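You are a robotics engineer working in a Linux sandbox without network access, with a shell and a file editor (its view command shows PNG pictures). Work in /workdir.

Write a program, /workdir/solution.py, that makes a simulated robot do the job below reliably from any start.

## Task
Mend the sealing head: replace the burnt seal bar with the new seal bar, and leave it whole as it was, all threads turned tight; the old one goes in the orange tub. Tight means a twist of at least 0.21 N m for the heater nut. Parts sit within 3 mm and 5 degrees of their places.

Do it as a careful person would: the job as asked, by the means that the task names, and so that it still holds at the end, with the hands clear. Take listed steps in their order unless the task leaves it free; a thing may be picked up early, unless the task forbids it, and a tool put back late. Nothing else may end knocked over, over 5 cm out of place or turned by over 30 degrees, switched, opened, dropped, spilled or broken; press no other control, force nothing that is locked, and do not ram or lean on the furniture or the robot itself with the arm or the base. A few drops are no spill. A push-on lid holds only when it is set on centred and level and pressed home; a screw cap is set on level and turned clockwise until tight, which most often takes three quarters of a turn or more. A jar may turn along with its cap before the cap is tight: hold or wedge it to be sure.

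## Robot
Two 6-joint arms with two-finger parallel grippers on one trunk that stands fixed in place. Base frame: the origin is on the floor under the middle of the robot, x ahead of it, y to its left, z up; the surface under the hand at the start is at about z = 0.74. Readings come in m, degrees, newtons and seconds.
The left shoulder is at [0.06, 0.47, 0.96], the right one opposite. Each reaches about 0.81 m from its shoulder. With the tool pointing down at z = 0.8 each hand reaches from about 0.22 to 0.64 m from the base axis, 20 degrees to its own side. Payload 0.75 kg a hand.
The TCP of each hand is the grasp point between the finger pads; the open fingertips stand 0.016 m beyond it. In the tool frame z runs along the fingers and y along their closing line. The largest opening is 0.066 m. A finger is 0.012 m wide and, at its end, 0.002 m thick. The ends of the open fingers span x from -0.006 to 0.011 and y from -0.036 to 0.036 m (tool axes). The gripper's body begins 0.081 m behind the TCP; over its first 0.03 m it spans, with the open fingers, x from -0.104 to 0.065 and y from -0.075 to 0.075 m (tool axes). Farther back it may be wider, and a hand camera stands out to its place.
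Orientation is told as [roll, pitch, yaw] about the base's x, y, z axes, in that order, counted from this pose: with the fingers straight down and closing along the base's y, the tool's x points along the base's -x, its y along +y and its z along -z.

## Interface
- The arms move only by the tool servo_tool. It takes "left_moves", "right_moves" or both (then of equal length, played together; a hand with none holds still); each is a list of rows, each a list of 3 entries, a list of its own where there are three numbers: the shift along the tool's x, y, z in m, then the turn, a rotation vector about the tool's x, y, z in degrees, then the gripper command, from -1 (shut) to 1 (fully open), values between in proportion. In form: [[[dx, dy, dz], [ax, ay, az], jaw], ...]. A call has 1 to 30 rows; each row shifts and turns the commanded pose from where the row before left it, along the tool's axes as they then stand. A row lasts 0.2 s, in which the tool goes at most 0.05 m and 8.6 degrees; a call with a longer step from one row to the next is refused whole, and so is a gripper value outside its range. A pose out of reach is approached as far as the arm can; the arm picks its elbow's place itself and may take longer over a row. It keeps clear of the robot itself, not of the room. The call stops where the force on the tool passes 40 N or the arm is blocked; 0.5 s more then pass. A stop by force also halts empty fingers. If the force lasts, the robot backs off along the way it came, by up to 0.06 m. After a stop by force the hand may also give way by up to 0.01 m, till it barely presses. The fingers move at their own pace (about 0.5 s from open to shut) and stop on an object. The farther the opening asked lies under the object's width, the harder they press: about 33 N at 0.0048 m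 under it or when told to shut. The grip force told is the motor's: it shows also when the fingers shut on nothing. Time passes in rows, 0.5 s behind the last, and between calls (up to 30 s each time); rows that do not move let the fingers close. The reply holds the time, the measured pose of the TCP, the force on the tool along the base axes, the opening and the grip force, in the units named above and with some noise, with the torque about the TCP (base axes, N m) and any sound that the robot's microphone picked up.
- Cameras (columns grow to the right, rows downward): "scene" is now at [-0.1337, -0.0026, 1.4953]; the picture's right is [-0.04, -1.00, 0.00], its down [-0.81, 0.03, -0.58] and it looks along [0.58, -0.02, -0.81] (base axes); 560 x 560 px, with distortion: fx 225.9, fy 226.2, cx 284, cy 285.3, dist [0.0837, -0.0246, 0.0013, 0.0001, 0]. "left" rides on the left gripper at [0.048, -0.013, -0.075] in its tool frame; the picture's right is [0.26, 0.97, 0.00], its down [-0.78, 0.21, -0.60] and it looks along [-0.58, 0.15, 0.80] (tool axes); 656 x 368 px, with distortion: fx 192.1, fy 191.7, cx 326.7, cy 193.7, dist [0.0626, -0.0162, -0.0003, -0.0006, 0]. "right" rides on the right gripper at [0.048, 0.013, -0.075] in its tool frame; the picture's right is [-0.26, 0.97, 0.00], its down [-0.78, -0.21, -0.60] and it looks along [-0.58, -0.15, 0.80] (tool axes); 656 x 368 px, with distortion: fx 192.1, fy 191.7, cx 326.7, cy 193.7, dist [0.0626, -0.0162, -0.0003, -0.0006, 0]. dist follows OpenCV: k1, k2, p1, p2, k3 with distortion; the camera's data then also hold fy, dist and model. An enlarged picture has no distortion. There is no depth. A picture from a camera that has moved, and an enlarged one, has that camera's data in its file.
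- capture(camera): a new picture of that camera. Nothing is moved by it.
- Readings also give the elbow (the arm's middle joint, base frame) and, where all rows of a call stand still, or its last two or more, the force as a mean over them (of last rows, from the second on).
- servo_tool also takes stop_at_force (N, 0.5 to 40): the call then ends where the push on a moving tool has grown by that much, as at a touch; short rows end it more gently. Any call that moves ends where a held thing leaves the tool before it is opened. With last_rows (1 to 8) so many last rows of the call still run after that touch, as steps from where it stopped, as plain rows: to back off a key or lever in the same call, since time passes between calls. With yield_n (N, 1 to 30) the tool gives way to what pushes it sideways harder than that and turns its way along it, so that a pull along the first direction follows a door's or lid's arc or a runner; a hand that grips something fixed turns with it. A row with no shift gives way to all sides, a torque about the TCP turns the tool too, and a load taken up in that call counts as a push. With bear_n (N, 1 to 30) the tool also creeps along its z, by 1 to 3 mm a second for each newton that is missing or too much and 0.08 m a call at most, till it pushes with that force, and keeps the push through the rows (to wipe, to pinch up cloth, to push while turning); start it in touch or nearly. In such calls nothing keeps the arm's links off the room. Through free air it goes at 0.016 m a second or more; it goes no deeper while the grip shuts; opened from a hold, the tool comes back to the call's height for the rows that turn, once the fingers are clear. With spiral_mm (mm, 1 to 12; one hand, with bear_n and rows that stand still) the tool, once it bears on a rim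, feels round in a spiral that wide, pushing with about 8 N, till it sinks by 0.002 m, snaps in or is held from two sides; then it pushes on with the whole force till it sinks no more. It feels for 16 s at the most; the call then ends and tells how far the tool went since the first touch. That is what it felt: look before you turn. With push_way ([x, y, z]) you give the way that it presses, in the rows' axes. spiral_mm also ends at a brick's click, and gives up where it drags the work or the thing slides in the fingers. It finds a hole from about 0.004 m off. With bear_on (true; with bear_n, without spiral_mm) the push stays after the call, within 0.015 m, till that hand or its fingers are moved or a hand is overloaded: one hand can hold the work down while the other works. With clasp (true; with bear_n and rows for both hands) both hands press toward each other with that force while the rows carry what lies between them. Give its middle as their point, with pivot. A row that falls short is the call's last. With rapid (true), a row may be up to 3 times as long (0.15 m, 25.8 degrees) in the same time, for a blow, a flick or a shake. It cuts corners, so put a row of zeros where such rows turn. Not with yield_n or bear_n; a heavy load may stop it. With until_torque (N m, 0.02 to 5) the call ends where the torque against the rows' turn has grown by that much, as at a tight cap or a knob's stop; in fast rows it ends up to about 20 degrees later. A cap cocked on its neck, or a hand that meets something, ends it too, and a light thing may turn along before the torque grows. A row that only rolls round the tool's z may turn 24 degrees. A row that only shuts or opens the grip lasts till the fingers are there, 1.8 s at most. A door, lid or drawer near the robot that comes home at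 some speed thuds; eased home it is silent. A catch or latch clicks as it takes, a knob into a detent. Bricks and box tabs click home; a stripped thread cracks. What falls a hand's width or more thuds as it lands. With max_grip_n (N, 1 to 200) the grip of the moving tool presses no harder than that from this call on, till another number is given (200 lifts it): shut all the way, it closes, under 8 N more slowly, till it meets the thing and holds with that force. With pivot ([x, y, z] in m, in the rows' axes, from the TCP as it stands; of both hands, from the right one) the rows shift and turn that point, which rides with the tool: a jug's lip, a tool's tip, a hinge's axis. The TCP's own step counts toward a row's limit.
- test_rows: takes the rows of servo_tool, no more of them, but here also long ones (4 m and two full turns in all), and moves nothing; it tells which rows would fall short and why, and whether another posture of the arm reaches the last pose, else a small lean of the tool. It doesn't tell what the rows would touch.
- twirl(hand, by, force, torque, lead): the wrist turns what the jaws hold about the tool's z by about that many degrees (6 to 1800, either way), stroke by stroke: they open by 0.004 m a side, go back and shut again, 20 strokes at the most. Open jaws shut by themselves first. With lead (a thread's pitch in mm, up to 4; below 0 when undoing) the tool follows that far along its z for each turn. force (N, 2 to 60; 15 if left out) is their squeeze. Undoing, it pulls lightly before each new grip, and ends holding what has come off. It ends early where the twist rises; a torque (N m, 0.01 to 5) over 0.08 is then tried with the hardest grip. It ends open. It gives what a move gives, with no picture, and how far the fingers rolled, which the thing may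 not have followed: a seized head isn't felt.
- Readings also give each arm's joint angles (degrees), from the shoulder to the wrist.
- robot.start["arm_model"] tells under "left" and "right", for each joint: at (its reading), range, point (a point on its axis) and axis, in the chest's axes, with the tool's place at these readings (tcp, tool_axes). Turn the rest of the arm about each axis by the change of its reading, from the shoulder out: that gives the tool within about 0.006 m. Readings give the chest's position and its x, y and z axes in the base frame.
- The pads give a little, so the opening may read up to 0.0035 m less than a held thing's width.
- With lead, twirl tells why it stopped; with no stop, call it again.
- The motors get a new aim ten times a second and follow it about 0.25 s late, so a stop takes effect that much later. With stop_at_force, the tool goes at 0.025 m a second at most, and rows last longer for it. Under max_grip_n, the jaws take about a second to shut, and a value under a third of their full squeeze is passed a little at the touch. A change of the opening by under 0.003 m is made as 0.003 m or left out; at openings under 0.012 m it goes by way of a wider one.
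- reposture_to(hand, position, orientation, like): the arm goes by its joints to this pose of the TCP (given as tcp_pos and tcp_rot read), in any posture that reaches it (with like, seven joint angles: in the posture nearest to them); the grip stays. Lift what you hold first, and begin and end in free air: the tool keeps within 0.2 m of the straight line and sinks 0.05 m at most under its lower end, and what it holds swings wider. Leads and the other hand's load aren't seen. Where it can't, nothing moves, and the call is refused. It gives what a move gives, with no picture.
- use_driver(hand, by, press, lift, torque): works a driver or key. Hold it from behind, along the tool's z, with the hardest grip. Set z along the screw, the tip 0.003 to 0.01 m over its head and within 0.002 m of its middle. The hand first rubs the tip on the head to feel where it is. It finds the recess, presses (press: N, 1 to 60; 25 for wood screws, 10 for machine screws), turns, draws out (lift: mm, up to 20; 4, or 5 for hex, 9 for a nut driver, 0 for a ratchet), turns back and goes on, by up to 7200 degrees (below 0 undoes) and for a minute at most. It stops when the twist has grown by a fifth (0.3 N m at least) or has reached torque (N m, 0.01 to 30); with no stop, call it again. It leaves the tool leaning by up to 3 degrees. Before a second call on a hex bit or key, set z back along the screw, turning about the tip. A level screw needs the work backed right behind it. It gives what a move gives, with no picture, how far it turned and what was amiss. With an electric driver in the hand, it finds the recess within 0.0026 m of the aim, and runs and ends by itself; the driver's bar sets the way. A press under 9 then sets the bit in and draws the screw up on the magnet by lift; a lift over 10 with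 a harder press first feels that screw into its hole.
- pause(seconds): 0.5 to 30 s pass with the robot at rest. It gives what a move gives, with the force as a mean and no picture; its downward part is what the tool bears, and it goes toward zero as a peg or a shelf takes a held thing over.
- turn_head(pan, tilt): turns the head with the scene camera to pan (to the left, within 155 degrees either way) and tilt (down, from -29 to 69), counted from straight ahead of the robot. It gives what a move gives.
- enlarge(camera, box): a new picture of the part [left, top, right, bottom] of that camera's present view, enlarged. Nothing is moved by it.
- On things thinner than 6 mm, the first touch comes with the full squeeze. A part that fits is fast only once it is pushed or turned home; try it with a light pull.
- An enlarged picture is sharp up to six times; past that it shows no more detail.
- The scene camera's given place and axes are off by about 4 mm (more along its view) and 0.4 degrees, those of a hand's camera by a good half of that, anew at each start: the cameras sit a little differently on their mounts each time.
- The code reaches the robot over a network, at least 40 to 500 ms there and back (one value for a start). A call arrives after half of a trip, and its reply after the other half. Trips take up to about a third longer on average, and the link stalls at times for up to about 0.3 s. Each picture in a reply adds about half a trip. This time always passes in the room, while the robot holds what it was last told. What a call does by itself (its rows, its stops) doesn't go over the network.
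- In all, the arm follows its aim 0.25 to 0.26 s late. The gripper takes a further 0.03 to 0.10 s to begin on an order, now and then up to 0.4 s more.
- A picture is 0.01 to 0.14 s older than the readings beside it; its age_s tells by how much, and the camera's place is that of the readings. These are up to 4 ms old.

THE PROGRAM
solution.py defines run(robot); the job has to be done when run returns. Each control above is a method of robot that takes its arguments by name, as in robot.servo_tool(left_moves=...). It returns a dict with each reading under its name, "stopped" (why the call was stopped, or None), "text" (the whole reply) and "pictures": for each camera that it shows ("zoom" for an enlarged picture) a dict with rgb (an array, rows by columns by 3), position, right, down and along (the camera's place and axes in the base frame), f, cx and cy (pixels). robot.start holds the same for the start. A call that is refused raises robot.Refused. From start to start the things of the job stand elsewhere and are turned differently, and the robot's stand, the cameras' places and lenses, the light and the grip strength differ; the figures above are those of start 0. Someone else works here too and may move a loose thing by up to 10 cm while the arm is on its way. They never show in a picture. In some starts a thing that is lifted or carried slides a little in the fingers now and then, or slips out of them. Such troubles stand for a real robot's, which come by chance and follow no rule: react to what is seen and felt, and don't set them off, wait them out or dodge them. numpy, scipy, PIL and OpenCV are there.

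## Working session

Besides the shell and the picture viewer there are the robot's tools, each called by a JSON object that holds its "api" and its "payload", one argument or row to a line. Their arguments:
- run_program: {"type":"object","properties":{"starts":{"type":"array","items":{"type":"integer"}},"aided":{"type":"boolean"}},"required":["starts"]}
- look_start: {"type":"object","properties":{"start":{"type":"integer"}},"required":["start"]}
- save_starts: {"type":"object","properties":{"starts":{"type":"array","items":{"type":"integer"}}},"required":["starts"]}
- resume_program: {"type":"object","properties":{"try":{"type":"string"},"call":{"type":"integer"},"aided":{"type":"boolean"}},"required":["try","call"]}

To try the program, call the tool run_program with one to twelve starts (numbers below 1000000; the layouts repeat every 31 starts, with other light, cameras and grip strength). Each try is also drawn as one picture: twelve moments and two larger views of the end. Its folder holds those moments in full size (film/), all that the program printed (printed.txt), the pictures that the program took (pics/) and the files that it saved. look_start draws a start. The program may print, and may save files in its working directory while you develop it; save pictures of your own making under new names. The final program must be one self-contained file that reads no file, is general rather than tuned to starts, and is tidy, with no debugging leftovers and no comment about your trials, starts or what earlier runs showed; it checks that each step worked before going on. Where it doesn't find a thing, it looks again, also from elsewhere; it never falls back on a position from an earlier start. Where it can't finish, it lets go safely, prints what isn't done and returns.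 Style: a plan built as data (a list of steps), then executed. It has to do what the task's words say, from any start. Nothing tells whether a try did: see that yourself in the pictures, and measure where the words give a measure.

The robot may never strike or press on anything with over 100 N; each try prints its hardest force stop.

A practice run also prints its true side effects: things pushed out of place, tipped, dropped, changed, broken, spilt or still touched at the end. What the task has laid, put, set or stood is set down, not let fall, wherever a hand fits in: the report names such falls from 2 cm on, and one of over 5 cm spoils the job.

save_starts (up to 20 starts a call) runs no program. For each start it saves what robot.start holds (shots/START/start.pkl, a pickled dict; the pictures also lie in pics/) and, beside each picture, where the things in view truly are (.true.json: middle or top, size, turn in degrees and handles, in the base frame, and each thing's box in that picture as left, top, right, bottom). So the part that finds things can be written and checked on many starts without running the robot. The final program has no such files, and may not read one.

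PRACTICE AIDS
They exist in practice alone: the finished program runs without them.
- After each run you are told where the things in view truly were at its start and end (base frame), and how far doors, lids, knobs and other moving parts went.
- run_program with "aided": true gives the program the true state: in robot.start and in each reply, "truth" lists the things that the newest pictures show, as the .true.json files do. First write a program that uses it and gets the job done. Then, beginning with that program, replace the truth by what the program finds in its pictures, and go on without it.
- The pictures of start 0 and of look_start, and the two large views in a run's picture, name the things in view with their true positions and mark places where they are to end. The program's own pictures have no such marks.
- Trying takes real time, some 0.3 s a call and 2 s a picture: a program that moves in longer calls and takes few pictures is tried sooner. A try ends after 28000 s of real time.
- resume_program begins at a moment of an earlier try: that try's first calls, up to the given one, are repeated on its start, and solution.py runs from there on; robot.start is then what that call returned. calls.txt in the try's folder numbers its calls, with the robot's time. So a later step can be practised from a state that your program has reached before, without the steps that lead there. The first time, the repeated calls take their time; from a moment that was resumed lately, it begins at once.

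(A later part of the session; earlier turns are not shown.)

```bash
cd /workdir; ls -la . src dev; wc -l src/*.py; cat src/a_*.py src/b_*.py
```

```text
.:
total 36
drwxr-xr-x  8 agent agent 4096 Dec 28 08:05 .
drwxr-xr-x 22 root  root  4096 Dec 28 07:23 ..
drwxr-xr-x  4 agent agent 4096 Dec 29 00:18 dev
drwxr-xr-x  2 agent agent 4096 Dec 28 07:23 pics
drwxr-xr-x 78 agent agent 4096 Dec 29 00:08 runs
drwxr-xr-x 33 agent agent 4096 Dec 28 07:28 shots
-rw-r--r--  1 agent agent 2221 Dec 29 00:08 solution.py
drwxr-xr-x  2 agent agent 4096 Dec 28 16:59 src
drwxr-xr-x  3 agent agent 4096 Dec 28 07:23 start0

dev:
total 9224
drwxr-xr-x 4 agent agent    4096 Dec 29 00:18 .
drwxr-xr-x 8 agent agent    4096 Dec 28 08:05 ..
-rw-r--r-- 1 agent agent     686 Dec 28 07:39 G.pkl
-rw-r--r-- 1 agent agent    4442 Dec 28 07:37 Ms.pkl
-rw-r--r-- 1 agent agent    4442 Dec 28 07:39 Ms2.pkl
-rw-r--r-- 1 agent agent    4442 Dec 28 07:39 Ms3.pkl
drwxr-xr-x 2 agent agent    4096 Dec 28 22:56 __pycache__
-rw-r--r-- 1 agent agent  832123 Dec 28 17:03 a.png
-rw-r--r-- 1 agent agent 2760021 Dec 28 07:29 b.png
-rw-r--r-- 1 agent agent    1517 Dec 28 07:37 ba.py
drwxr-xr-x 2 agent agent    4096 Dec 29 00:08 builds
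-rw-r--r-- 1 agent agent    1619 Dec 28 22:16 cal.py
-rw-r--r-- 1 agent agent    1688 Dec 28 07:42 ctl.py
-rw-r--r-- 1 agent agent     391 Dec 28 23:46 drift.py
-rw-r--r-- 1 agent agent     344 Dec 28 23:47 drift2.py
-rw-r--r-- 1 agent agent     405 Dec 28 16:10 dry.py
-rw-r--r-- 1 agent agent     178 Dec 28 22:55 ed.py
-rw-r--r-- 1 agent agent    2203 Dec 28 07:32 exp.py
-rw-r--r-- 1 agent agent     581 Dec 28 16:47 fm.py
-rw-r--r-- 1 agent agent    9836 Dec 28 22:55 hook.py
-rw-r--r-- 1 agent agent    2194 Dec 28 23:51 ins.py
-rw-r--r-- 1 agent agent    1280 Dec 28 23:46 jl.py
-rw-r--r-- 1 agent agent    6062 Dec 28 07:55 job.py
-rw-r--r-- 1 agent agent     771 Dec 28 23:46 jr.py
-rw-r--r-- 1 agent agent    2094 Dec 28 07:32 kin.py
-rw-r--r-- 1 agent agent    1343 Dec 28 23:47 lagreg.py
-rw-r--r-- 1 agent agent    1138 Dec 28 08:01 lay.py
-rw-r--r-- 1 agent agent     894 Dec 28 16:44 lg.py
-rw-r--r-- 1 agent agent    1391 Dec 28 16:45 lg2.py
-rw-r--r-- 1 agent agent    1804 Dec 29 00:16 loose.py
-rw-r--r-- 1 agent agent    1876 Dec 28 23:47 lr2.py
-rw-r--r-- 1 agent agent     685 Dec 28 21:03 mk.py
-rw-r--r-- 1 agent agent     364 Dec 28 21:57 mkx.py
-rw-r--r-- 1 agent agent    1007 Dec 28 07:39 model.py
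-rw-r--r-- 1 agent agent     716 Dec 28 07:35 mont.py
-rw-r--r-- 1 agent agent     604 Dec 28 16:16 pl.py
-rw-r--r-- 1 agent agent    2411 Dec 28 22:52 rise.py
-rw-r--r-- 1 agent agent    1395 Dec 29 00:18 rise2.py
-rw-r--r-- 1 agent agent     467 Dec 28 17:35 rp.py
-rw-r--r-- 1 agent agent    1183 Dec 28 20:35 sc1.py
-rw-r--r-- 1 agent agent    1878 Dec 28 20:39 sc2.py
-rw-r--r-- 1 agent agent     489 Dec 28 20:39 sc3.py
-rw-r--r-- 1 agent agent    1520 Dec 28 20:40 sc4.py
-rw-r--r-- 1 agent agent    1120 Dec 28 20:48 sc5.py
-rw-r--r-- 1 agent agent     918 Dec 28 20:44 sc6.py
-rw-r--r-- 1 agent agent    1450 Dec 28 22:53 seat.py
-rw-r--r-- 1 agent agent    1376 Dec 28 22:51 slips.py
-rw-r--r-- 1 agent agent     979 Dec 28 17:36 st.py
-rw-r--r-- 1 agent agent 2402502 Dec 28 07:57 st1.pkl
-rw-r--r-- 1 agent agent     773 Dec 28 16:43 sv.py
-rw-r--r-- 1 agent agent    1028 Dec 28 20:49 sv2.py
-rw-r--r-- 1 agent agent     955 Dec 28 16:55 sv3.py
-rw-r--r-- 1 agent agent     611 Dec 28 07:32 t1.py
-rw-r--r-- 1 agent agent    2628 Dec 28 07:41 t10.py
-rw-r--r-- 1 agent agent     642 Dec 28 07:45 t11.py
-rw-r--r-- 1 agent agent     778 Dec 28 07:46 t12.py
-rw-r--r-- 1 agent agent     840 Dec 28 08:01 t13.py
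-rw-r--r-- 1 agent agent     880 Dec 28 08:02 t14.py
-rw-r--r-- 1 agent agent    2779 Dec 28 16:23 t15.py
-rw-r--r-- 1 agent agent     406 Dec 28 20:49 t16.py
-rw-r--r-- 1 agent agent     558 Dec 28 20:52 t17.py
-rw-r--r-- 1 agent agent     462 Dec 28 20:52 t18.py
-rw-r--r-- 1 agent agent     982 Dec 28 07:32 t2.py
-rw-r--r-- 1 agent agent     404 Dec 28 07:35 t3.py
-rw-r--r-- 1 agent agent     373 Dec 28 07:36 t4.py
-rw-r--r-- 1 agent agent    1192 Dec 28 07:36 t5.py
-rw-r--r-- 1 agent agent    1636 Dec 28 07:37 t6.py
-rw-r--r-- 1 agent agent     384 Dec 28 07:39 t7.py
-rw-r--r-- 1 agent agent    1541 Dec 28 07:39 t8.py
-rw-r--r-- 1 agent agent     938 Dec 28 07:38 t9.py
-rw-r--r-- 1 agent agent     773 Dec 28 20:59 tb.py
-rw-r--r-- 1 agent agent     346 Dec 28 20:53 test_bar.py
-rw-r--r-- 1 agent agent     424 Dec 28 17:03 tt.py
-rw-r--r-- 1 agent agent    5924 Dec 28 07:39 vis.py
-rw-r--r-- 1 agent agent     705 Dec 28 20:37 vw.py
-rw-r--r-- 1 agent agent    1627 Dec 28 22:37 x_ledge.py
-rw-r--r-- 1 agent agent    1132 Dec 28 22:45 x_rep.py
-rw-r--r-- 1 agent agent    1980 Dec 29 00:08 x_spi.py
-rw-r--r-- 1 agent agent    1318 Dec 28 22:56 x_wig.py
-rw-r--r-- 1 agent agent     639 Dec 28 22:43 yaw.py
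-rw-r--r-- 1 agent agent 1032035 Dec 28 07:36 z12.png
-rw-r--r-- 1 agent agent 1028308 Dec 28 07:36 z14.png
-rw-r--r-- 1 agent agent 1033577 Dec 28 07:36 z7.png

src:
total 96
drwxr-xr-x 2 agent agent  4096 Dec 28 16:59 .
drwxr-xr-x 8 agent agent  4096 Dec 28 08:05 ..
-rw-r--r-- 1 agent agent  2205 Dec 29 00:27 a_geom.py
-rw-r--r-- 1 agent agent 12304 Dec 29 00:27 b_arm.py
-rw-r--r-- 1 agent agent 10099 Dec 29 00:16 c_sight.py
-rw-r--r-- 1 agent agent  7683 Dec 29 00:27 d_shapes.py
-rw-r--r-- 1 agent agent  5479 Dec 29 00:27 e_survey.py
-rw-r--r-- 1 agent agent 11146 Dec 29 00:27 f_job.py
-rw-r--r-- 1 agent agent 13553 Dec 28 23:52 g_moves.py
-rw-r--r-- 1 agent agent  9273 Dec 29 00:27 h_plan.py
   96 src/a_geom.py
  268 src/b_arm.py
  205 src/c_sight.py
  164 src/d_shapes.py
  101 src/e_survey.py
  225 src/f_job.py
  330 src/g_moves.py
  252 src/h_plan.py
 1641 total
"""Mend the sealing head: swap the burnt seal bar for the new one and put the head together again.

The head is drawn to a place that both arms reach, taken apart, rebuilt and pushed back. Things are
found by colour from above, then measured by fitting their outlines in enlarged hand-camera
pictures; the same fits correct the arms' readings. The job is the list PLAN at the end.
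Units are metres and radians unless a name or a comment says otherwise.
"""
from contextlib import suppress
from dataclasses import dataclass, field

import cv2
import numpy as np
from scipy.ndimage import zoom
from scipy.optimize import least_squares
from scipy.spatial import ConvexHull
from scipy.spatial.transform import Rotation

TABLE = 0.74
DEG = np.pi / 180
DOWN = np.diag([-1.0, 1.0, -1.0])


class Trouble(Exception):
    """A step did not work; it may be tried again."""


class Setback(Exception):
    """The head has been put together wrongly, and has to come apart again."""


# ---------------------------------------------------------------- poses

def turn(vector):
    return Rotation.from_rotvec(vector).as_matrix()


def rotvec(R):
    return Rotation.from_matrix(R[:3, :3]).as_rotvec()


def pose(p=(0, 0, 0), R=np.eye(3)):
    T = np.eye(4)
    T[:3, :3], T[:3, 3] = R, p
    return T


def level(x, y, z, yaw=0.0):
    return pose((x, y, z), turn([0, 0, yaw]))


def inv(T):
    return pose(-T[:3, :3].T @ T[:3, 3], T[:3, :3].T)


def apply(T, points):
    return np.asarray(points, float) @ T[:3, :3].T + T[:3, 3]


def raised(T, dz):
    return pose((0, 0, dz)) @ T


def backed(T, distance):
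    """A tool's pose drawn back along its fingers."""
    return T @ pose((0, 0, -distance))


def at_height(T, z):
    return raised(T, z - T[2, 3])


def yaw_of(T):
    return np.arctan2(T[1, 0], T[0, 0])


def roll_of(T):
    return np.arctan2(T[2, 1], T[2, 2])


def tilt_of(T):
    return np.arccos(np.clip(T[2, 2], -1, 1))


def wrap(angle):
    return (angle + np.pi) % (2 * np.pi) - np.pi


def gap(A, B):
    """The shift and the turn, in base axes, that take B to A."""
    return np.r_[A[:3, 3] - B[:3, 3], rotvec(A[:3, :3] @ B[:3, :3].T)]


def norm(v):
    return np.linalg.norm(v, axis=-1)


# ---------------------------------------------------------------- arms

STILL = ((0, 0, 0), (0, 0, 0))
FINEST = 0.0004          # the size of a pixel on a thing; finer pictures only add knurls and grain


class Chain:
    """Kinematics of one arm, from the model that the robot gives."""
    JOINTS = [0, 1, 3, 4, 5, 6]

    def __init__(self, model, chest):
        axes = np.array(model["axis"])[self.JOINTS]
        mirror = -np.sign(axes[0, 2])
        self.signs = np.array([mirror, 1, 1, mirror, 1, mirror])
        self.axes = axes * (self.signs / norm(axes))[:, None]
        self.zero = self.angles(model["at"])
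        self.points = np.array(model["point"])[self.JOINTS] + chest
        self.tool = pose(np.array(model["tcp"]) + chest, turn(rotvec(np.array(model["tool_axes"]).T)))
        self.shoulder = self.points[1]

    def angles(self, readings):
        """Joint angles, counted the same way round on both arms."""
        return np.array(readings)[self.JOINTS] * self.signs * DEG

    def forward(self, q):
        """The tool's pose and the Jacobian."""
        T, lines = np.eye(4), []
        for point, axis, R in zip(self.points, self.axes, turn(self.axes * (q - self.zero)[:, None])):
            lines.append((apply(T, point), T[:3, :3] @ axis))
            T = T @ pose(point - R @ point, R)
        T = T @ self.tool
        points, axes = np.array(lines).transpose(1, 0, 2)
        return T, np.c_[np.cross(axes, T[:3, 3] - points), axes].T

    def fk(self, q):
        return self.forward(q)[0]

    def ik(self, T, q):
        q = np.array(q, float)
        for _ in range(40):
            F, J = self.forward(q)
            error = gap(T, F)
            if np.abs(error).max() < 1e-6:
                break
            step = np.linalg.solve(J.T @ J + 1e-6 * np.eye(6), J.T @ error)
            q += step * min(1, 0.5 / np.abs(step).max())
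        return q

    def posture(self, T):
        """Elbow-up joint angles for a pose that points roughly down."""
        dx, dy = T[:2, 3] - self.shoulder[:2]
        bearing = -np.arctan2(dy, dx)
        q = np.array([bearing, 0.3, 1.3, 0, 1.4, 0])
        q[5] = wrap(yaw_of(T) - yaw_of(self.fk(q)))
        q = self.ik(T, q)
        q[5] = wrap(q[5])
        return q

    def span(self, T):
        """How far the wrist is from the shoulder at this pose."""
        return norm(T[:3, 3] - 0.2 * T[:3, 2] - self.shoulder)

    def within_reach(self, T):
        """The pose itself, or leaning outward just so far that the arm need not be stretched straight."""
        axis = np.cross(T[:3, 3] - self.shoulder, [0, 0, 1])
        for lean in np.arange(0, 20, 0.5) * DEG:
            leaning = pose(T[:3, 3], turn(lean * axis / norm(axis)) @ T[:3, :3])
            if self.span(leaning) < 0.596:
                return leaning
        raise Trouble("the place is out of reach")


class Arm:
    """One arm. Its poses are true ones: the readings corrected by joint offsets found by sight.

    Friction leaves each joint behind its command by a lag that depends on the way it last moved.
    The lags are learnt from every move and added to the next commands.
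    """
    LAG_PER_REACH = np.array([[0, -1.8, 0, 0, 0, 0], [0, -4.5, 0, 0, 0, 0]]) * DEG
    STIFFNESS = np.array([200, 200, 200, 100, 100, 100])       # N m per radian

    def __init__(self, job, side):
        self.job, self.side = job, side
        start = job.reading
        self.chain = Chain(start["arm_model"][side], np.array(start["chest position"]))
        self.command, self.anchored = self.read(), False
        self.opening = 0.066
        self.offsets = np.zeros(6)
        self.lags = np.array([[0.15, -0.2, 0, 0.2, 0.3, 0.2], [-0.15, -2.8, -0.9, -0.2, -0.25, -0.25]]) * DEG
        self.lens = View(start["pictures"][side])
        self.mount = inv(self.read()) @ self.lens.pose
        self.mount_shift = np.eye(4)
        self.sighted = False
        self.load, self.held, self.gauge = None, None, 0.0

    def get(self, name):
        return np.array(self.job.reading[f"{self.side}_{name}"])

    def read(self):
        return pose(self.get("tcp_pos"), Rotation.from_euler("xyz", self.get("tcp_rot") * DEG).as_matrix() @ DOWN)

    def joints(self):
        return self.chain.ik(self.read(), self.chain.angles(self.get("joint angles")))

    def pose(self):
        return self.chain.fk(self.joints() + self.offsets)

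    def width(self):
        return float(self.get("grip_width"))

    def carried(self):
        """The pose of the part in the hand."""
        return self.pose() @ self.held

    def distance(self, T):
        return norm(T[:2, 3] - self.chain.shoulder[:2])

    def lag_table(self, q):
        return self.lags + self.LAG_PER_REACH * (self.distance(self.chain.fk(q)) - 0.55)

    def lag(self):
        q = self.joints()
        return self.chain.ik(self.command, q) - q

    def neutral(self):
        """The command in the middle of the friction band, at which the arm neither pushes nor creeps."""
        q = self.joints()
        return self.chain.fk(q + self.lag_table(q).mean(0))

    def anchor(self):
        """At the start and after a stop the command is only roughly known; naming a pose makes it exact."""
        T = self.neutral()
        angles = Rotation.from_matrix(T[:3, :3] @ DOWN).as_euler("xyz", degrees=True)
        with suppress(self.job.robot.Refused):
            reply = self.job.call("reposture_to", hand=self.side, position=T[:3, 3].tolist(),
                                  orientation=angles.tolist(), like=self.get("joint angles").tolist())
            self.command, self.anchored = T, not reply["stopped"]

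    def deflection(self, q, force):
        """How far the commands have to lead the joints for the tool to push with this force."""
        return self.chain.forward(q)[1][:3].T @ force / self.STIFFNESS

    def play(self, rows, **options):
        """Play rows of (shift, turn); tell whether they ran to their end."""
        jaw = float(np.clip(self.opening / 0.033 - 1, -1, 1))
        for i in range(0, len(rows), 30):
            moves = [[list(map(float, shift)), [float(a / DEG) for a in by], jaw] for shift, by in rows[i:i + 30]]
            if self.job.call("servo_tool", **{self.side + "_moves": moves}, **options)["stopped"]:
                self.command, self.anchored = self.read(), False
                return False
        for shift, by in rows:
            self.command = self.command @ pose(shift, turn(by))
        return True

    def follow(self, poses, **options):
        """Command these poses, in the frame of the readings, one after the other."""
        rows, A = [], self.command
        for B in poses:
            step = inv(A) @ B
            shift, by = step[:3, 3], rotvec(step)
            n = int(max(norm(shift) / 0.048, norm(by) / (8.4 * DEG))) + 1
            rows += [(turn(by * i / n).T @ shift / n, by / n) for i in range(n)]
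            A = B
        return self.play(rows, **options)

    def move(self, T, pace=0.03, free=True, force=(0, 0, 0)):
        """Go to a true pose along a straight line, `pace` metres a row; only a free move must get there."""
        if not self.anchored and self.pose()[2, 3] > TABLE + 0.11:
            self.anchor()
        chain, q0, T = self.chain, self.joints(), self.chain.within_reach(T)
        start = chain.fk(q0 + self.offsets)
        q1 = chain.posture(T) - self.offsets
        if abs(wrap(q1[5] - q0[5])) < 0.1:
            q1[5] = q0[5] + wrap(q1[5] - q0[5])
        n = int(max(norm(gap(T, start)[:3]) / pace, norm(gap(T, start)[3:]) / (8 * DEG),
                    abs(q1[5] - q0[5] - q1[0] + q0[0]) / (8 * DEG))) + 1
        lag, q, way, poses = self.lag(), q0, np.zeros(6), []
        if np.any(force):
            lag = self.lag_table(q).mean(0)
        for s in np.arange(1, n + 1) / n:
            between = q0 + s * (q1 - q0) + self.offsets
            F = pose(start[:3, 3] + s * (T[:3, 3] - start[:3, 3]), chain.fk(between)[:3, :3])
            step = chain.ik(F, between) - self.offsets - q
            moving = np.abs(step) > 0.1 * DEG / n
            way = np.where(moving, np.sign(step), way)
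            before, lag = lag, np.where(moving, np.where(step > 0, *self.lag_table(q + step)), lag)
            if not poses and np.abs(lag - before).max() > 0.5 * DEG:
                poses.append(chain.fk(q + before + 0.85 * (lag - before) + self.deflection(q, force)))
            q = q + step
            poses.append(chain.fk(q + lag + self.deflection(q, force)))
        done = self.follow(poses)
        if free:
            if not done or norm(gap(self.pose(), T)[:3]) > 0.03:
                raise Trouble(f"the {self.side} arm was stopped on its way")
            self.learn(q0, way)

    def learn(self, q0, way):
        q, lag = self.joints(), self.lag()
        table = self.lag_table(q)
        for j in np.flatnonzero((q - q0) * way * self.anchored > 0.2 * DEG):
            k = int(way[j] < 0)
            surprise = np.clip(lag[j] - table[k, j], -1.5 * DEG, 1.5 * DEG)
            self.lags[[k, 1 - k], j] += np.array([0.45, 0.25]) * surprise

    def settle(self, T, across=0.0006, along=0.002, tries=6):
        """Creep up to a true pose; the stiffly running waist and shoulder rest where they can."""
        chain = self.chain
        weights = 1 / np.array([3e-4, 3e-4, 6e-4, 0.5 * DEG, 0.5 * DEG, 0.3 * DEG])
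        for _ in range(tries):
            q = self.joints()
            F, J = chain.forward(q + self.offsets)
            error = gap(T, F)
            if norm(error[:2]) < across and abs(error[2]) < along and abs(error[5]) < 0.4 * DEG \
                    and norm(error[3:5]) < DEG:
                return True
            if abs(error[2]) < along / 2:
                error[2] = 0
            free = np.abs(np.linalg.solve(J, error)) > np.array([0.12, 0.45, 0, 0, 0, 0]) * DEG
            step = np.zeros(6)
            step[free] = np.linalg.lstsq(weights[:, None] * J[:, free], weights * error, rcond=None)[0]
            way = np.sign(step) * (np.abs(step) > 0.06 * DEG)
            lag, (forth, back) = self.lag(), 0.8 * self.lag_table(q)
            lag = np.where(way > 0, np.maximum(lag, forth), np.where(way < 0, np.minimum(lag, back), lag))
            if not self.follow([chain.fk(q + step * np.abs(way) + lag)]):
                break
            self.learn(q, way)
        return False

    def relax(self):
        self.follow([self.neutral()])

    def wiggle(self, down=5, aside=12):
        """Press down while a sideways push goes round twice and fades; both in newtons."""
        q, share = self.joints(), np.linspace(0, 1, 17)
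        lag = self.lag_table(q).mean(0)
        lag[1] = self.lag_table(q)[0, 1]
        pushes = aside * np.minimum(1, 2 - 2 * share) * np.exp(4j * np.pi * share)
        forces = [(push.real, push.imag, -down) for push in pushes] + [(0, 0, 0)]
        self.follow([self.chain.fk(q + lag + self.deflection(q, force)) for force in forces])

    def feel_in(self):
        """Bear lightly on a rim and feel round in a spiral till the held part sinks."""
        self.play([STILL] * 2, bear_n=4, spiral_mm=5)
        self.command, self.anchored = self.read(), False

    def grip(self, opening):
        self.opening = opening
        self.play([STILL])

    def roll(self, to, opening, sink=0.0, pace=24 * DEG, **options):
        """Set the fingers, then turn the wrist alone; its angle grows anticlockwise as seen from above."""
        angle = to - self.joints()[5] - self.lag()[5]
        n = int(abs(angle) / pace + 0.01) + 1
        rows = [STILL] * (opening != self.opening) + [((0, 0, sink / n), (0, 0, -angle / n))] * n
        self.opening = opening
        return self.play(rows, **options)

    def view(self, points, margin):
        """An enlarged picture of where these points should be, placed by the true pose; the fingers hide some."""
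        tool = self.pose()
        self.lens.pose = tool @ self.mount_shift @ self.mount
        view = self.job.enlarge(self.side, self.lens, points, margin)
        view.pose = tool @ self.mount_shift @ inv(self.read()) @ view.pose
        view.shrink(min(1, apply(inv(view.pose), points)[:, 2].mean() / view.f[0] / FINEST))
        view.screens = placed(map(Solid, fingers(self.width())), inv(view.pose) @ tool)
        return view
```

```bash
cd /workdir; cat src/c_*.py src/d_*.py
```

```text
# ---------------------------------------------------------------- outlines in pictures

SMALL_TWISTS = np.array([0, -4, 4]) * DEG


class View:
    """A picture with its camera."""

    def __init__(self, picture):
        self.rgb = np.asarray(picture["rgb"])
        self.size = np.array(self.rgb.shape[1::-1])
        axes = np.array([picture["right"], picture["down"], picture["along"]]).T
        self.pose = pose(picture["position"], turn(rotvec(axes)))
        self.f = np.array([picture["f"], picture.get("fy") or picture["f"]])
        self.centre = np.array([picture["cx"], picture["cy"]])
        self.dist = picture.get("dist")
        self.channels = {}
        self.screens = []         # solids, in the camera's frame, that stand in the way

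    def shrink(self, factor):
        size = np.round(self.size * factor).astype(int)
        self.rgb = cv2.resize(self.rgb, tuple(map(int, size)), interpolation=cv2.INTER_AREA)
        self.f, self.centre = self.f * size / self.size, (self.centre + 0.5) * size / self.size - 0.5
        self.size = size

    def pixels(self, points):
        """Where points given in the camera's frame show."""
        n = points[..., :2] / np.maximum(points[..., 2:], 1e-3)
        if self.dist is not None:
            r = np.minimum((n * n).sum(-1, keepdims=True), 4.5)
            n = n * (1 + r * (self.dist[0] + r * self.dist[1]))
        return n * self.f + self.centre

    def channel(self, name):
        """A measure of colour that drops where a thing of that colour ends; "any" has three that change."""
        if name not in self.channels:
            r, g, b = cv2.split(cv2.GaussianBlur(self.rgb.astype(np.float32) / 255, (0, 0), 0.8))
            total = r + g + b + 0.2
            self.channels[name] = np.dstack({
                "red": lambda: [3 * (r - g) / total],
                "not red": lambda: [3 * (g - r) / total],
                "yellow": lambda: [4 * (np.minimum(r, g) - b) / total],
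                "warm": lambda: [2 * (r - b) / total],
                "not green": lambda: [6 * ((r + b) / 2 - g) / total],
                "dark": lambda: [-0.7 * np.log(total)],
                "any": lambda: [0.7 * np.log(total), 2 * (r - g) / total, 2 * (b - g) / total],
            }[name]())
        return self.channels[name]


def sample(image, uv):
    uv = uv.astype(np.float32)
    return np.atleast_3d(cv2.remap(image, uv[..., 0], uv[..., 1], cv2.INTER_LINEAR, borderMode=cv2.BORDER_REPLICATE))


def size_of(change):
    return change[..., 0] if change.shape[-1] == 1 else norm(change)


class Solid:
    """A convex piece of a thing. Its outline is sought in a colour channel, if it names one."""

    def __init__(self, points, channel=None, weight=1.0, opaque=True, keep=None, loose=False):
        self.points, self.channel, self.weight = np.asarray(points, float), channel, weight
        self.keep, self.loose = keep, loose
        self.planes = np.unique(ConvexHull(self.points).equations.round(7), axis=0) if opaque else None

    def hides(self, eye, points):
        normals, distances = self.planes[:, :3], self.planes[:, 3] - 0.0007
        slope = (points - eye) @ normals.T
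        with np.errstate(divide="ignore", invalid="ignore"):
            t = -(normals @ eye + distances) / slope
        enter, leave = np.where(slope < 0, t, -np.inf).max(1), np.where(slope > 0, t, np.inf).min(1)
        return (enter < leave) & (enter < 1 - 0.003 / norm(points - eye)) & (leave > 0)


def placed(solids, T, seen=False):
    """The solids at another pose; unless `seen`, they only hide things."""
    return [Solid(apply(T, s.points), s.channel if seen else None, s.weight, s.planes is not None, loose=s.loose)
            for s in solids if seen or s.planes is not None]


def corners_of(solids):
    return np.vstack([solid.points for solid in solids])


def outline(view, M, solids, spacing):
    """For each solid: the visible points of its outline, their pixels, outward normals and worths.

    Points on long sides are worth less, so that corners and screws get their say.
    """
    eye, found = inv(M)[:3, 3], []
    for solid in solids:
        X = apply(M, solid.points)
        if solid.channel is None or X[:, 2].min() < 0.005:
            continue
        flat = X[:, :2] / X[:, 2:] * view.f
        a = cv2.convexHull(flat.astype(np.float32), returnPoints=False).ravel()
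        b = np.roll(a, -1)
        lengths = norm(flat[b] - flat[a])
        run = np.r_[0, np.cumsum(lengths)]
        count = int(np.clip(run[-1] / spacing, 8, 400))
        along = (np.arange(count) + 0.5) / count * run[-1]
        k = np.searchsorted(run, along) - 1
        share = ((along - run[k]) / lengths[k])[:, None]
        points = solid.points[a[k]] * (1 - share) + solid.points[b[k]] * share
        normals = (flat[b[k]] - flat[a[k]])[:, ::-1] * [1, -1] / lengths[k, None]
        uv = view.pixels(apply(M, points))
        visible = ((uv > 4) & (uv < view.size - 5)).all(1)
        if solid.keep:
            visible &= solid.keep(points)
        for other in solids:
            if other is not solid and other.planes is not None and visible.any():
                visible[visible] = ~other.hides(eye, points[visible])
        for screen in view.screens:
            visible &= ~screen.hides(np.zeros(3), apply(M, points))
        if visible.any():
            side = np.round(np.arctan2(*normals[visible].T) / (45 * DEG)).astype(int) % 8
            worth = solid.weight * np.minimum(1, np.sqrt(25 / spacing / np.bincount(side)[side]))
            found.append((solid, points[visible], uv[visible], normals[visible], worth))
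    return found


def edges(image, uv, normals, reach):
    """The offset and the strength of the best drop along each normal."""
    step, half = (0.5, 3) if reach < 8 else (1.0, 2)
    s = np.arange(-reach - 3, reach + 3.01, step)
    line, tangents = uv[:, None] + s[:, None] * normals[:, None], normals[:, None, ::-1] * [-1, 1]
    profile = sum(sample(image, line + side * tangents) for side in (-1.5, 0, 1.5)) / 3
    drop, s = size_of(profile[:, :-2 * half] - profile[:, 2 * half:]), s[half:-half]
    i = np.clip((drop * np.exp(-0.5 * (s / reach) ** 2)).argmax(1), 1, len(s) - 2)
    a, b, c = (drop[np.arange(len(drop)), i + k] for k in (-1, 0, 1))
    peak = np.clip(0.5 * (a - c) / np.minimum(a - 2 * b + c, -1e-6), -1, 1)
    return s[i] + peak * step, np.where((b >= a) & (b >= c), b, 0)


def fit(view, T, solids, slack, reaches=(12, 6, 3, 3), start=None):
    """The pose near T at which the solids' outlines lie on edges, and the share that does.

    `slack` is how far the pose may be off, along and about the thing's own axes. Three more numbers
    tell how far the loose solids may be shifted and turned on the others.
    """
    M, prior, x = inv(view.pose) @ T, np.diag(1 / np.square(slack)), np.zeros(len(slack))
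    if start is not None:
        x[:3], x[3:6] = (inv(T) @ start)[:3, 3], rotvec(inv(T) @ start)

    def pixels(x, points, loose):
        if len(x) > 6:
            points = np.where(loose, apply(level(x[6], x[7], 0, x[8]), points), points)
        return view.pixels(apply(M @ pose(x[:3], turn(x[3:6])), points))

    for reach in reaches:
        found = outline(view, M @ pose(x[:3], turn(x[3:6])), solids, 5.0)
        if not found:
            return T, 0.0
        points, normals, worth = (np.concatenate([f[k] for f in found]) for k in (1, 3, 4))
        loose = np.concatenate([np.full((len(p), 1), s.loose) for s, p, *_ in found])
        offset, strength = np.hstack([edges(view.channel(s.channel), pixels(x, p, s.loose), n, reach)
                                      for s, p, _, n, _ in found])
        trust = worth * np.clip((strength - 0.06) / 0.12, 0, 1)
        targets = pixels(x, points, loose) + offset[:, None] * normals

        def misses(x):
            return ((pixels(x, points, loose) - targets) * normals).sum(1)

        for k in range(4):
            miss = misses(x)
            J = np.array([misses(x + 1e-6 * e) - miss for e in np.eye(len(x))]).T / 1e-6
            scale = max(0.7, reach / (2 + 1.5 * k))
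            w = trust / (1 + (miss / scale) ** 2) ** 2 / (3 * scale) ** 2
            x = x - np.linalg.solve(J.T @ (J * w[:, None]) + prior, J.T @ (w * miss) + prior @ x)
    return T @ pose(x[:3], turn(x[3:6])), float(trust[np.abs(misses(x)) < 1.5].sum() / max(worth.sum(), 15))


def guesses(view, T, solids, spread, twists, count=4):
    """The best poses among those with the thing shifted across the view and turned on its foot."""
    reach = spread * view.f[0]
    step = max(1.5, reach / 22)
    shifts = np.stack(np.meshgrid(*[np.arange(-reach, reach + 0.01, step)] * 2), -1)
    slopes, peaks = {}, []
    for twist in twists:
        M = inv(view.pose) @ T @ level(0, 0, 0, twist)
        score = np.zeros(shifts.shape[:2], np.float32)
        for solid, points, uv, normals, worth in outline(view, M, solids, 8.0):
            if solid.channel not in slopes:
                soft = cv2.GaussianBlur(view.channel(solid.channel), (0, 0), step)
                slopes[solid.channel] = [cv2.Sobel(soft, -1, 1 - k, k, scale=-step / 3.2) for k in (0, 1)]
            places = uv[:, None] + shifts.reshape(-1, 2) * M[2, 3] / apply(M, points)[:, None, 2:]
            drop = sum(sample(slopes[solid.channel][k], places) * normals[:, k, None, None] for k in (0, 1))
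            score += (worth @ (np.clip(size_of(drop), -0.1, 0.3) - 0.1)).reshape(score.shape)
        tops = np.argwhere(score >= cv2.dilate(score, np.ones((5, 5))))
        peaks += [(score[i, j], shifts[i, j], M) for i, j in tops]
    peaks.sort(key=lambda peak: -peak[0])
    return [view.pose @ pose(np.r_[shift / view.f * M[2, 3], 0]) @ M for _, shift, M in peaks[:count]]


def best(results):
    return max(results, key=lambda result: result[1])


def search(view, T, solids, slack, spread, twists=(0,), count=4):
    """The best fit within `spread`, as an angle seen from the camera, of the pose T."""
    return best(fit(view, T, solids, slack, start=S) for S in [T] + guesses(view, T, solids, spread, twists, count))


# ---------------------------------------------------------------- shapes
# Each thing's frame lies in the middle of its underside, with x along it and z up.

def box(half_x, ys, zs, chamfer=0.0):
    lo, hi = np.array([-half_x, ys[0], zs[0]]), np.array([half_x, ys[1], zs[1] + 1e-5])
    signs = np.array([[a, b, c] for a in (-1, 1) for b in (-1, 1) for c in (-1, 1)])
    return np.vstack([(lo + hi) / 2 + signs * ((hi - lo) / 2 - chamfer * (1 - axis))
                      for axis in np.eye(3)[:3 if chamfer else 1]])


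def ring(x, y, radius, zs, n=16):
    a = np.arange(n) * 2 * np.pi / n
    return np.vstack([np.c_[x + radius * np.cos(a), y + radius * np.sin(a), np.full(n, z)] for z in zs])


def mark(points, channel, weight=1.0):
    return Solid(points, channel, weight, opaque=False)


def fingers(width):
    """The corners of both fingers in the tool's frame, from the tips back."""
    rows = [(0.016, -0.0021, 0.0077, 0.0, 0.002), (-0.02, -0.0155, 0.0143, 0.0036, 0.019),
            (-0.06, -0.03, 0.025, 0.0036, 0.035)]
    points = np.array([[x, y + width / 2, z] for z, *xy in rows for x in xy[:2] for y in xy[2:]])
    return np.array([points * [1, side, 1] for side in (-1, 1)])


def fingertips(width):
    return [Solid(finger[:8], "dark", opaque=False, keep=lambda p: p[:, 2] > -0.016) for finger in fingers(width)]


def screws(xs, y, z, radius, channel):
    return [mark(ring(x, y, radius, [z], 12), channel) for x in xs]


BAR_SCREWS = screws((-0.018, 0.018), 0, 0.0199, 0.0024, "any")


def bar(channel):
    return [Solid(box(0.0293, (-0.0118, 0.0118), (0.0008, 0.0194), 0.0004), channel),
            mark(box(0.029, (-0.0115, 0.0115), (0.0196, 0.0196)), "any"), *BAR_SCREWS]


STUD_X, STUD_TOP = 0.0541, 0.076
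CARRIER = [
    Solid(box(0.085, (-0.048, 0.048), (0, 0.0195))),
    mark(box(0.086, (-0.0485, 0.0485), (0.0197, 0.0197)), "not green", 0.15),
    mark(box(0.04, (-0.0411, -0.0315), (0.0221, 0.0221)), "yellow"),
    Solid(box(0.021, (0.034, 0.046), (0.022, 0.031))),
    *screws((-0.014, 0, 0.014), 0.0398, 0.0311, 0.0023, "yellow"),
    *[Solid(ring(x, 0, 0.0038, [0.022, 0.0755], 8)) for x in (-STUD_X, STUD_X)],
    *[mark(ring(x, 0, 0.003, [STUD_TOP]), "any", 2.0) for x in (-STUD_X, STUD_X)],
]
POCKET = [Solid(box(half_x, ys, (0.022, 0.0288), 0.001) + [side * x, 0, 0], "red", 0.6)
          for side in (-1, 1) for x, half_x, ys in [(0.02315, 0.00785, (0.0131, 0.0172)),
                                                    (0.02315, 0.00785, (-0.0172, -0.0131)),
                                                    (0.03375, 0.00275, (-0.0172, 0.0172))]]
BLOCK = [
    Solid(box(0.07, (-0.0147, 0.0147), (-0.0007, 0.0184)), "red"),
    Solid(box(0.0305, (-0.0114, 0.0114), (0.018, 0.0265), 0.002), "not red", 0.5),
    *screws((-0.02, 0.02), 0, 0.0269, 0.0026, "yellow"),
    *screws((-STUD_X, STUD_X), 0, 0.0184, 0.0048, "not red"),
]
for piece in BLOCK:
    piece.loose = True
PLAY = [0.0008, 0.0008, 0.8 * DEG]       # of the block on its studs
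NUT = [Solid(ring(0, 0, 0.0149, [0.001, 0.018], 24), "any", 0.5), mark(ring(0, 0, 0.0149, [0.018], 24), "any"),
       mark(ring(0, 0, 0.0042, [0.018]), "any", 2.0)]
TUB = [mark(np.vstack([ring(x, y, 0.01, [0.001, 0.035]) for x in (-0.065, 0.065) for y in (-0.045, 0.045)]), "warm"),
       *[Solid(box(half_x, (y - half_y, y + half_y), (0.003, 0.034)) + [x, 0, 0]) for side in (-1, 1)
         for x, y, half_x, half_y in [(side * 0.073, 0, 0.001, 0.045), (0, side * 0.053, 0.065, 0.001)]]]


def gold(light, red, blue):
    return (blue < -0.08) & (red > -0.06) & (red < -0.7 * blue)


def orange(light, red, blue):
    return (red > 0.1) & (blue < -0.4 * red) & (red > -0.6 * blue) & (light > 0.1)


def scarlet(light, red, blue):
    return (red > 0.35) & (blue > -0.4 * red)


def brown(light, red, blue):
    return (light < 0.1) & (red > 0.03) & (blue < 0)


def steel(light, red, blue):
    return (light > 0.2) & (np.hypot(red, blue) < 0.15)


def painted(light, red, blue):
    return scarlet(light, red, blue) | gold(light, red, blue) & (blue < -0.3)


@dataclass(eq=False)
class Thing:
    """Something on the table, and what is known of it."""
    name: str
    solids: list
    colour: object                # tells its colour in the map
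    length: float                 # half its length
    patch: float                  # half the width of its coloured patch
    repeats: int                  # how often its shape repeats in a full turn
    rating: float = 0.5           # the least rating at which it counts as found
    alone: bool = True            # small, so that free ground shows around it
    width: float = 0.0            # between the fingers
    height: float = 0.02
    faces: tuple = (0,)           # the rolls, in degrees, at which it may lie after a fall
    telltale: list = None         # the marks on its top, if its outline does not tell which way up it is
    grip: float = 0.0             # height of the grasp point over its underside
    seat: tuple = (0, 0, 0)       # its place in the head
    entry: float = 0.0            # the height over its seat at which it first meets the head
    thread: float = 0.0           # the last part of that height, which it is screwed down
    close_fit: bool = False       # it has next to no play in its seat
    rise: float = 0.0             # how far it now stands over its seat
    to_go: float = 0.0            # the angle by which it is yet to be run down
    fitted: bool = False          # in the head, as against lying at `pose`
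    pose: np.ndarray = None       # as if it lay level
    lean: np.ndarray = field(default_factory=pose)     # from there to how it truly lies
    before: np.ndarray = None     # while it is carried or lost: the map's colours from before that

    def place(self, T):
        middle = np.array([0, 0, self.height / 2])
        self.pose = level(*apply(T, middle) - middle, yaw_of(T))
        self.lean = inv(self.pose) @ T

    def rolled(self, angle):
        middle = pose((0, 0, self.height / 2))
        return middle @ pose(R=turn([angle, 0, 0])) @ inv(middle)

    def corners(self, T):
        return apply(T, corners_of(self.solids))

    def lowest(self, T):
        return self.corners(T)[:, 2].min()

    def twists(self, most=180):
        """The turns of up to so many degrees at which it looks different."""
        return np.array([a for a in range(-most, most + 1, 10) if -180 < a * self.repeats <= 180]) * DEG

    def lies_at(self, T):
        return (self.pose is not None and norm(T[:2, 3] - self.pose[:2, 3]) < 0.025
                and abs(wrap((yaw_of(T) - yaw_of(self.pose)) * self.repeats)) < 12 * DEG * self.repeats)


def make_things():
    nut = dict(solids=NUT, colour=steel, length=0.0145, patch=0.008, repeats=36, rating=0.9,
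               width=0.0284, height=0.018, faces=(0, 90), grip=0.02, entry=0.016, thread=0.007, fitted=True)
    seal = dict(length=0.03, patch=0.008, repeats=2, width=0.0234, grip=0.024, seat=(0, 0, 0.022), entry=0.007,
                close_fit=True)
    return {thing.name: thing for thing in (
        Thing("head", CARRIER, painted, 0.085, 0.012, 1, alone=False),
        Thing("tub", TUB, orange, 0.075, 0.03, 2, alone=False),
        Thing("heater block", BLOCK, scarlet, 0.07, 0.008, 2, width=0.0294, height=0.026, faces=(0, 90, -90, 180),
              grip=0.021, seat=(0, 0, 0.042), entry=0.034, fitted=True),
        Thing("burnt bar", bar("dark"), brown, fitted=True, **seal),
        Thing("new bar", bar("yellow"), gold, faces=(0, 90, 180), telltale=BAR_SCREWS, **seal),
        Thing("left nut", seat=(-STUD_X, 0, 0.06), **nut),
        Thing("right nut", seat=(STUD_X, 0, 0.06), **nut))}
```

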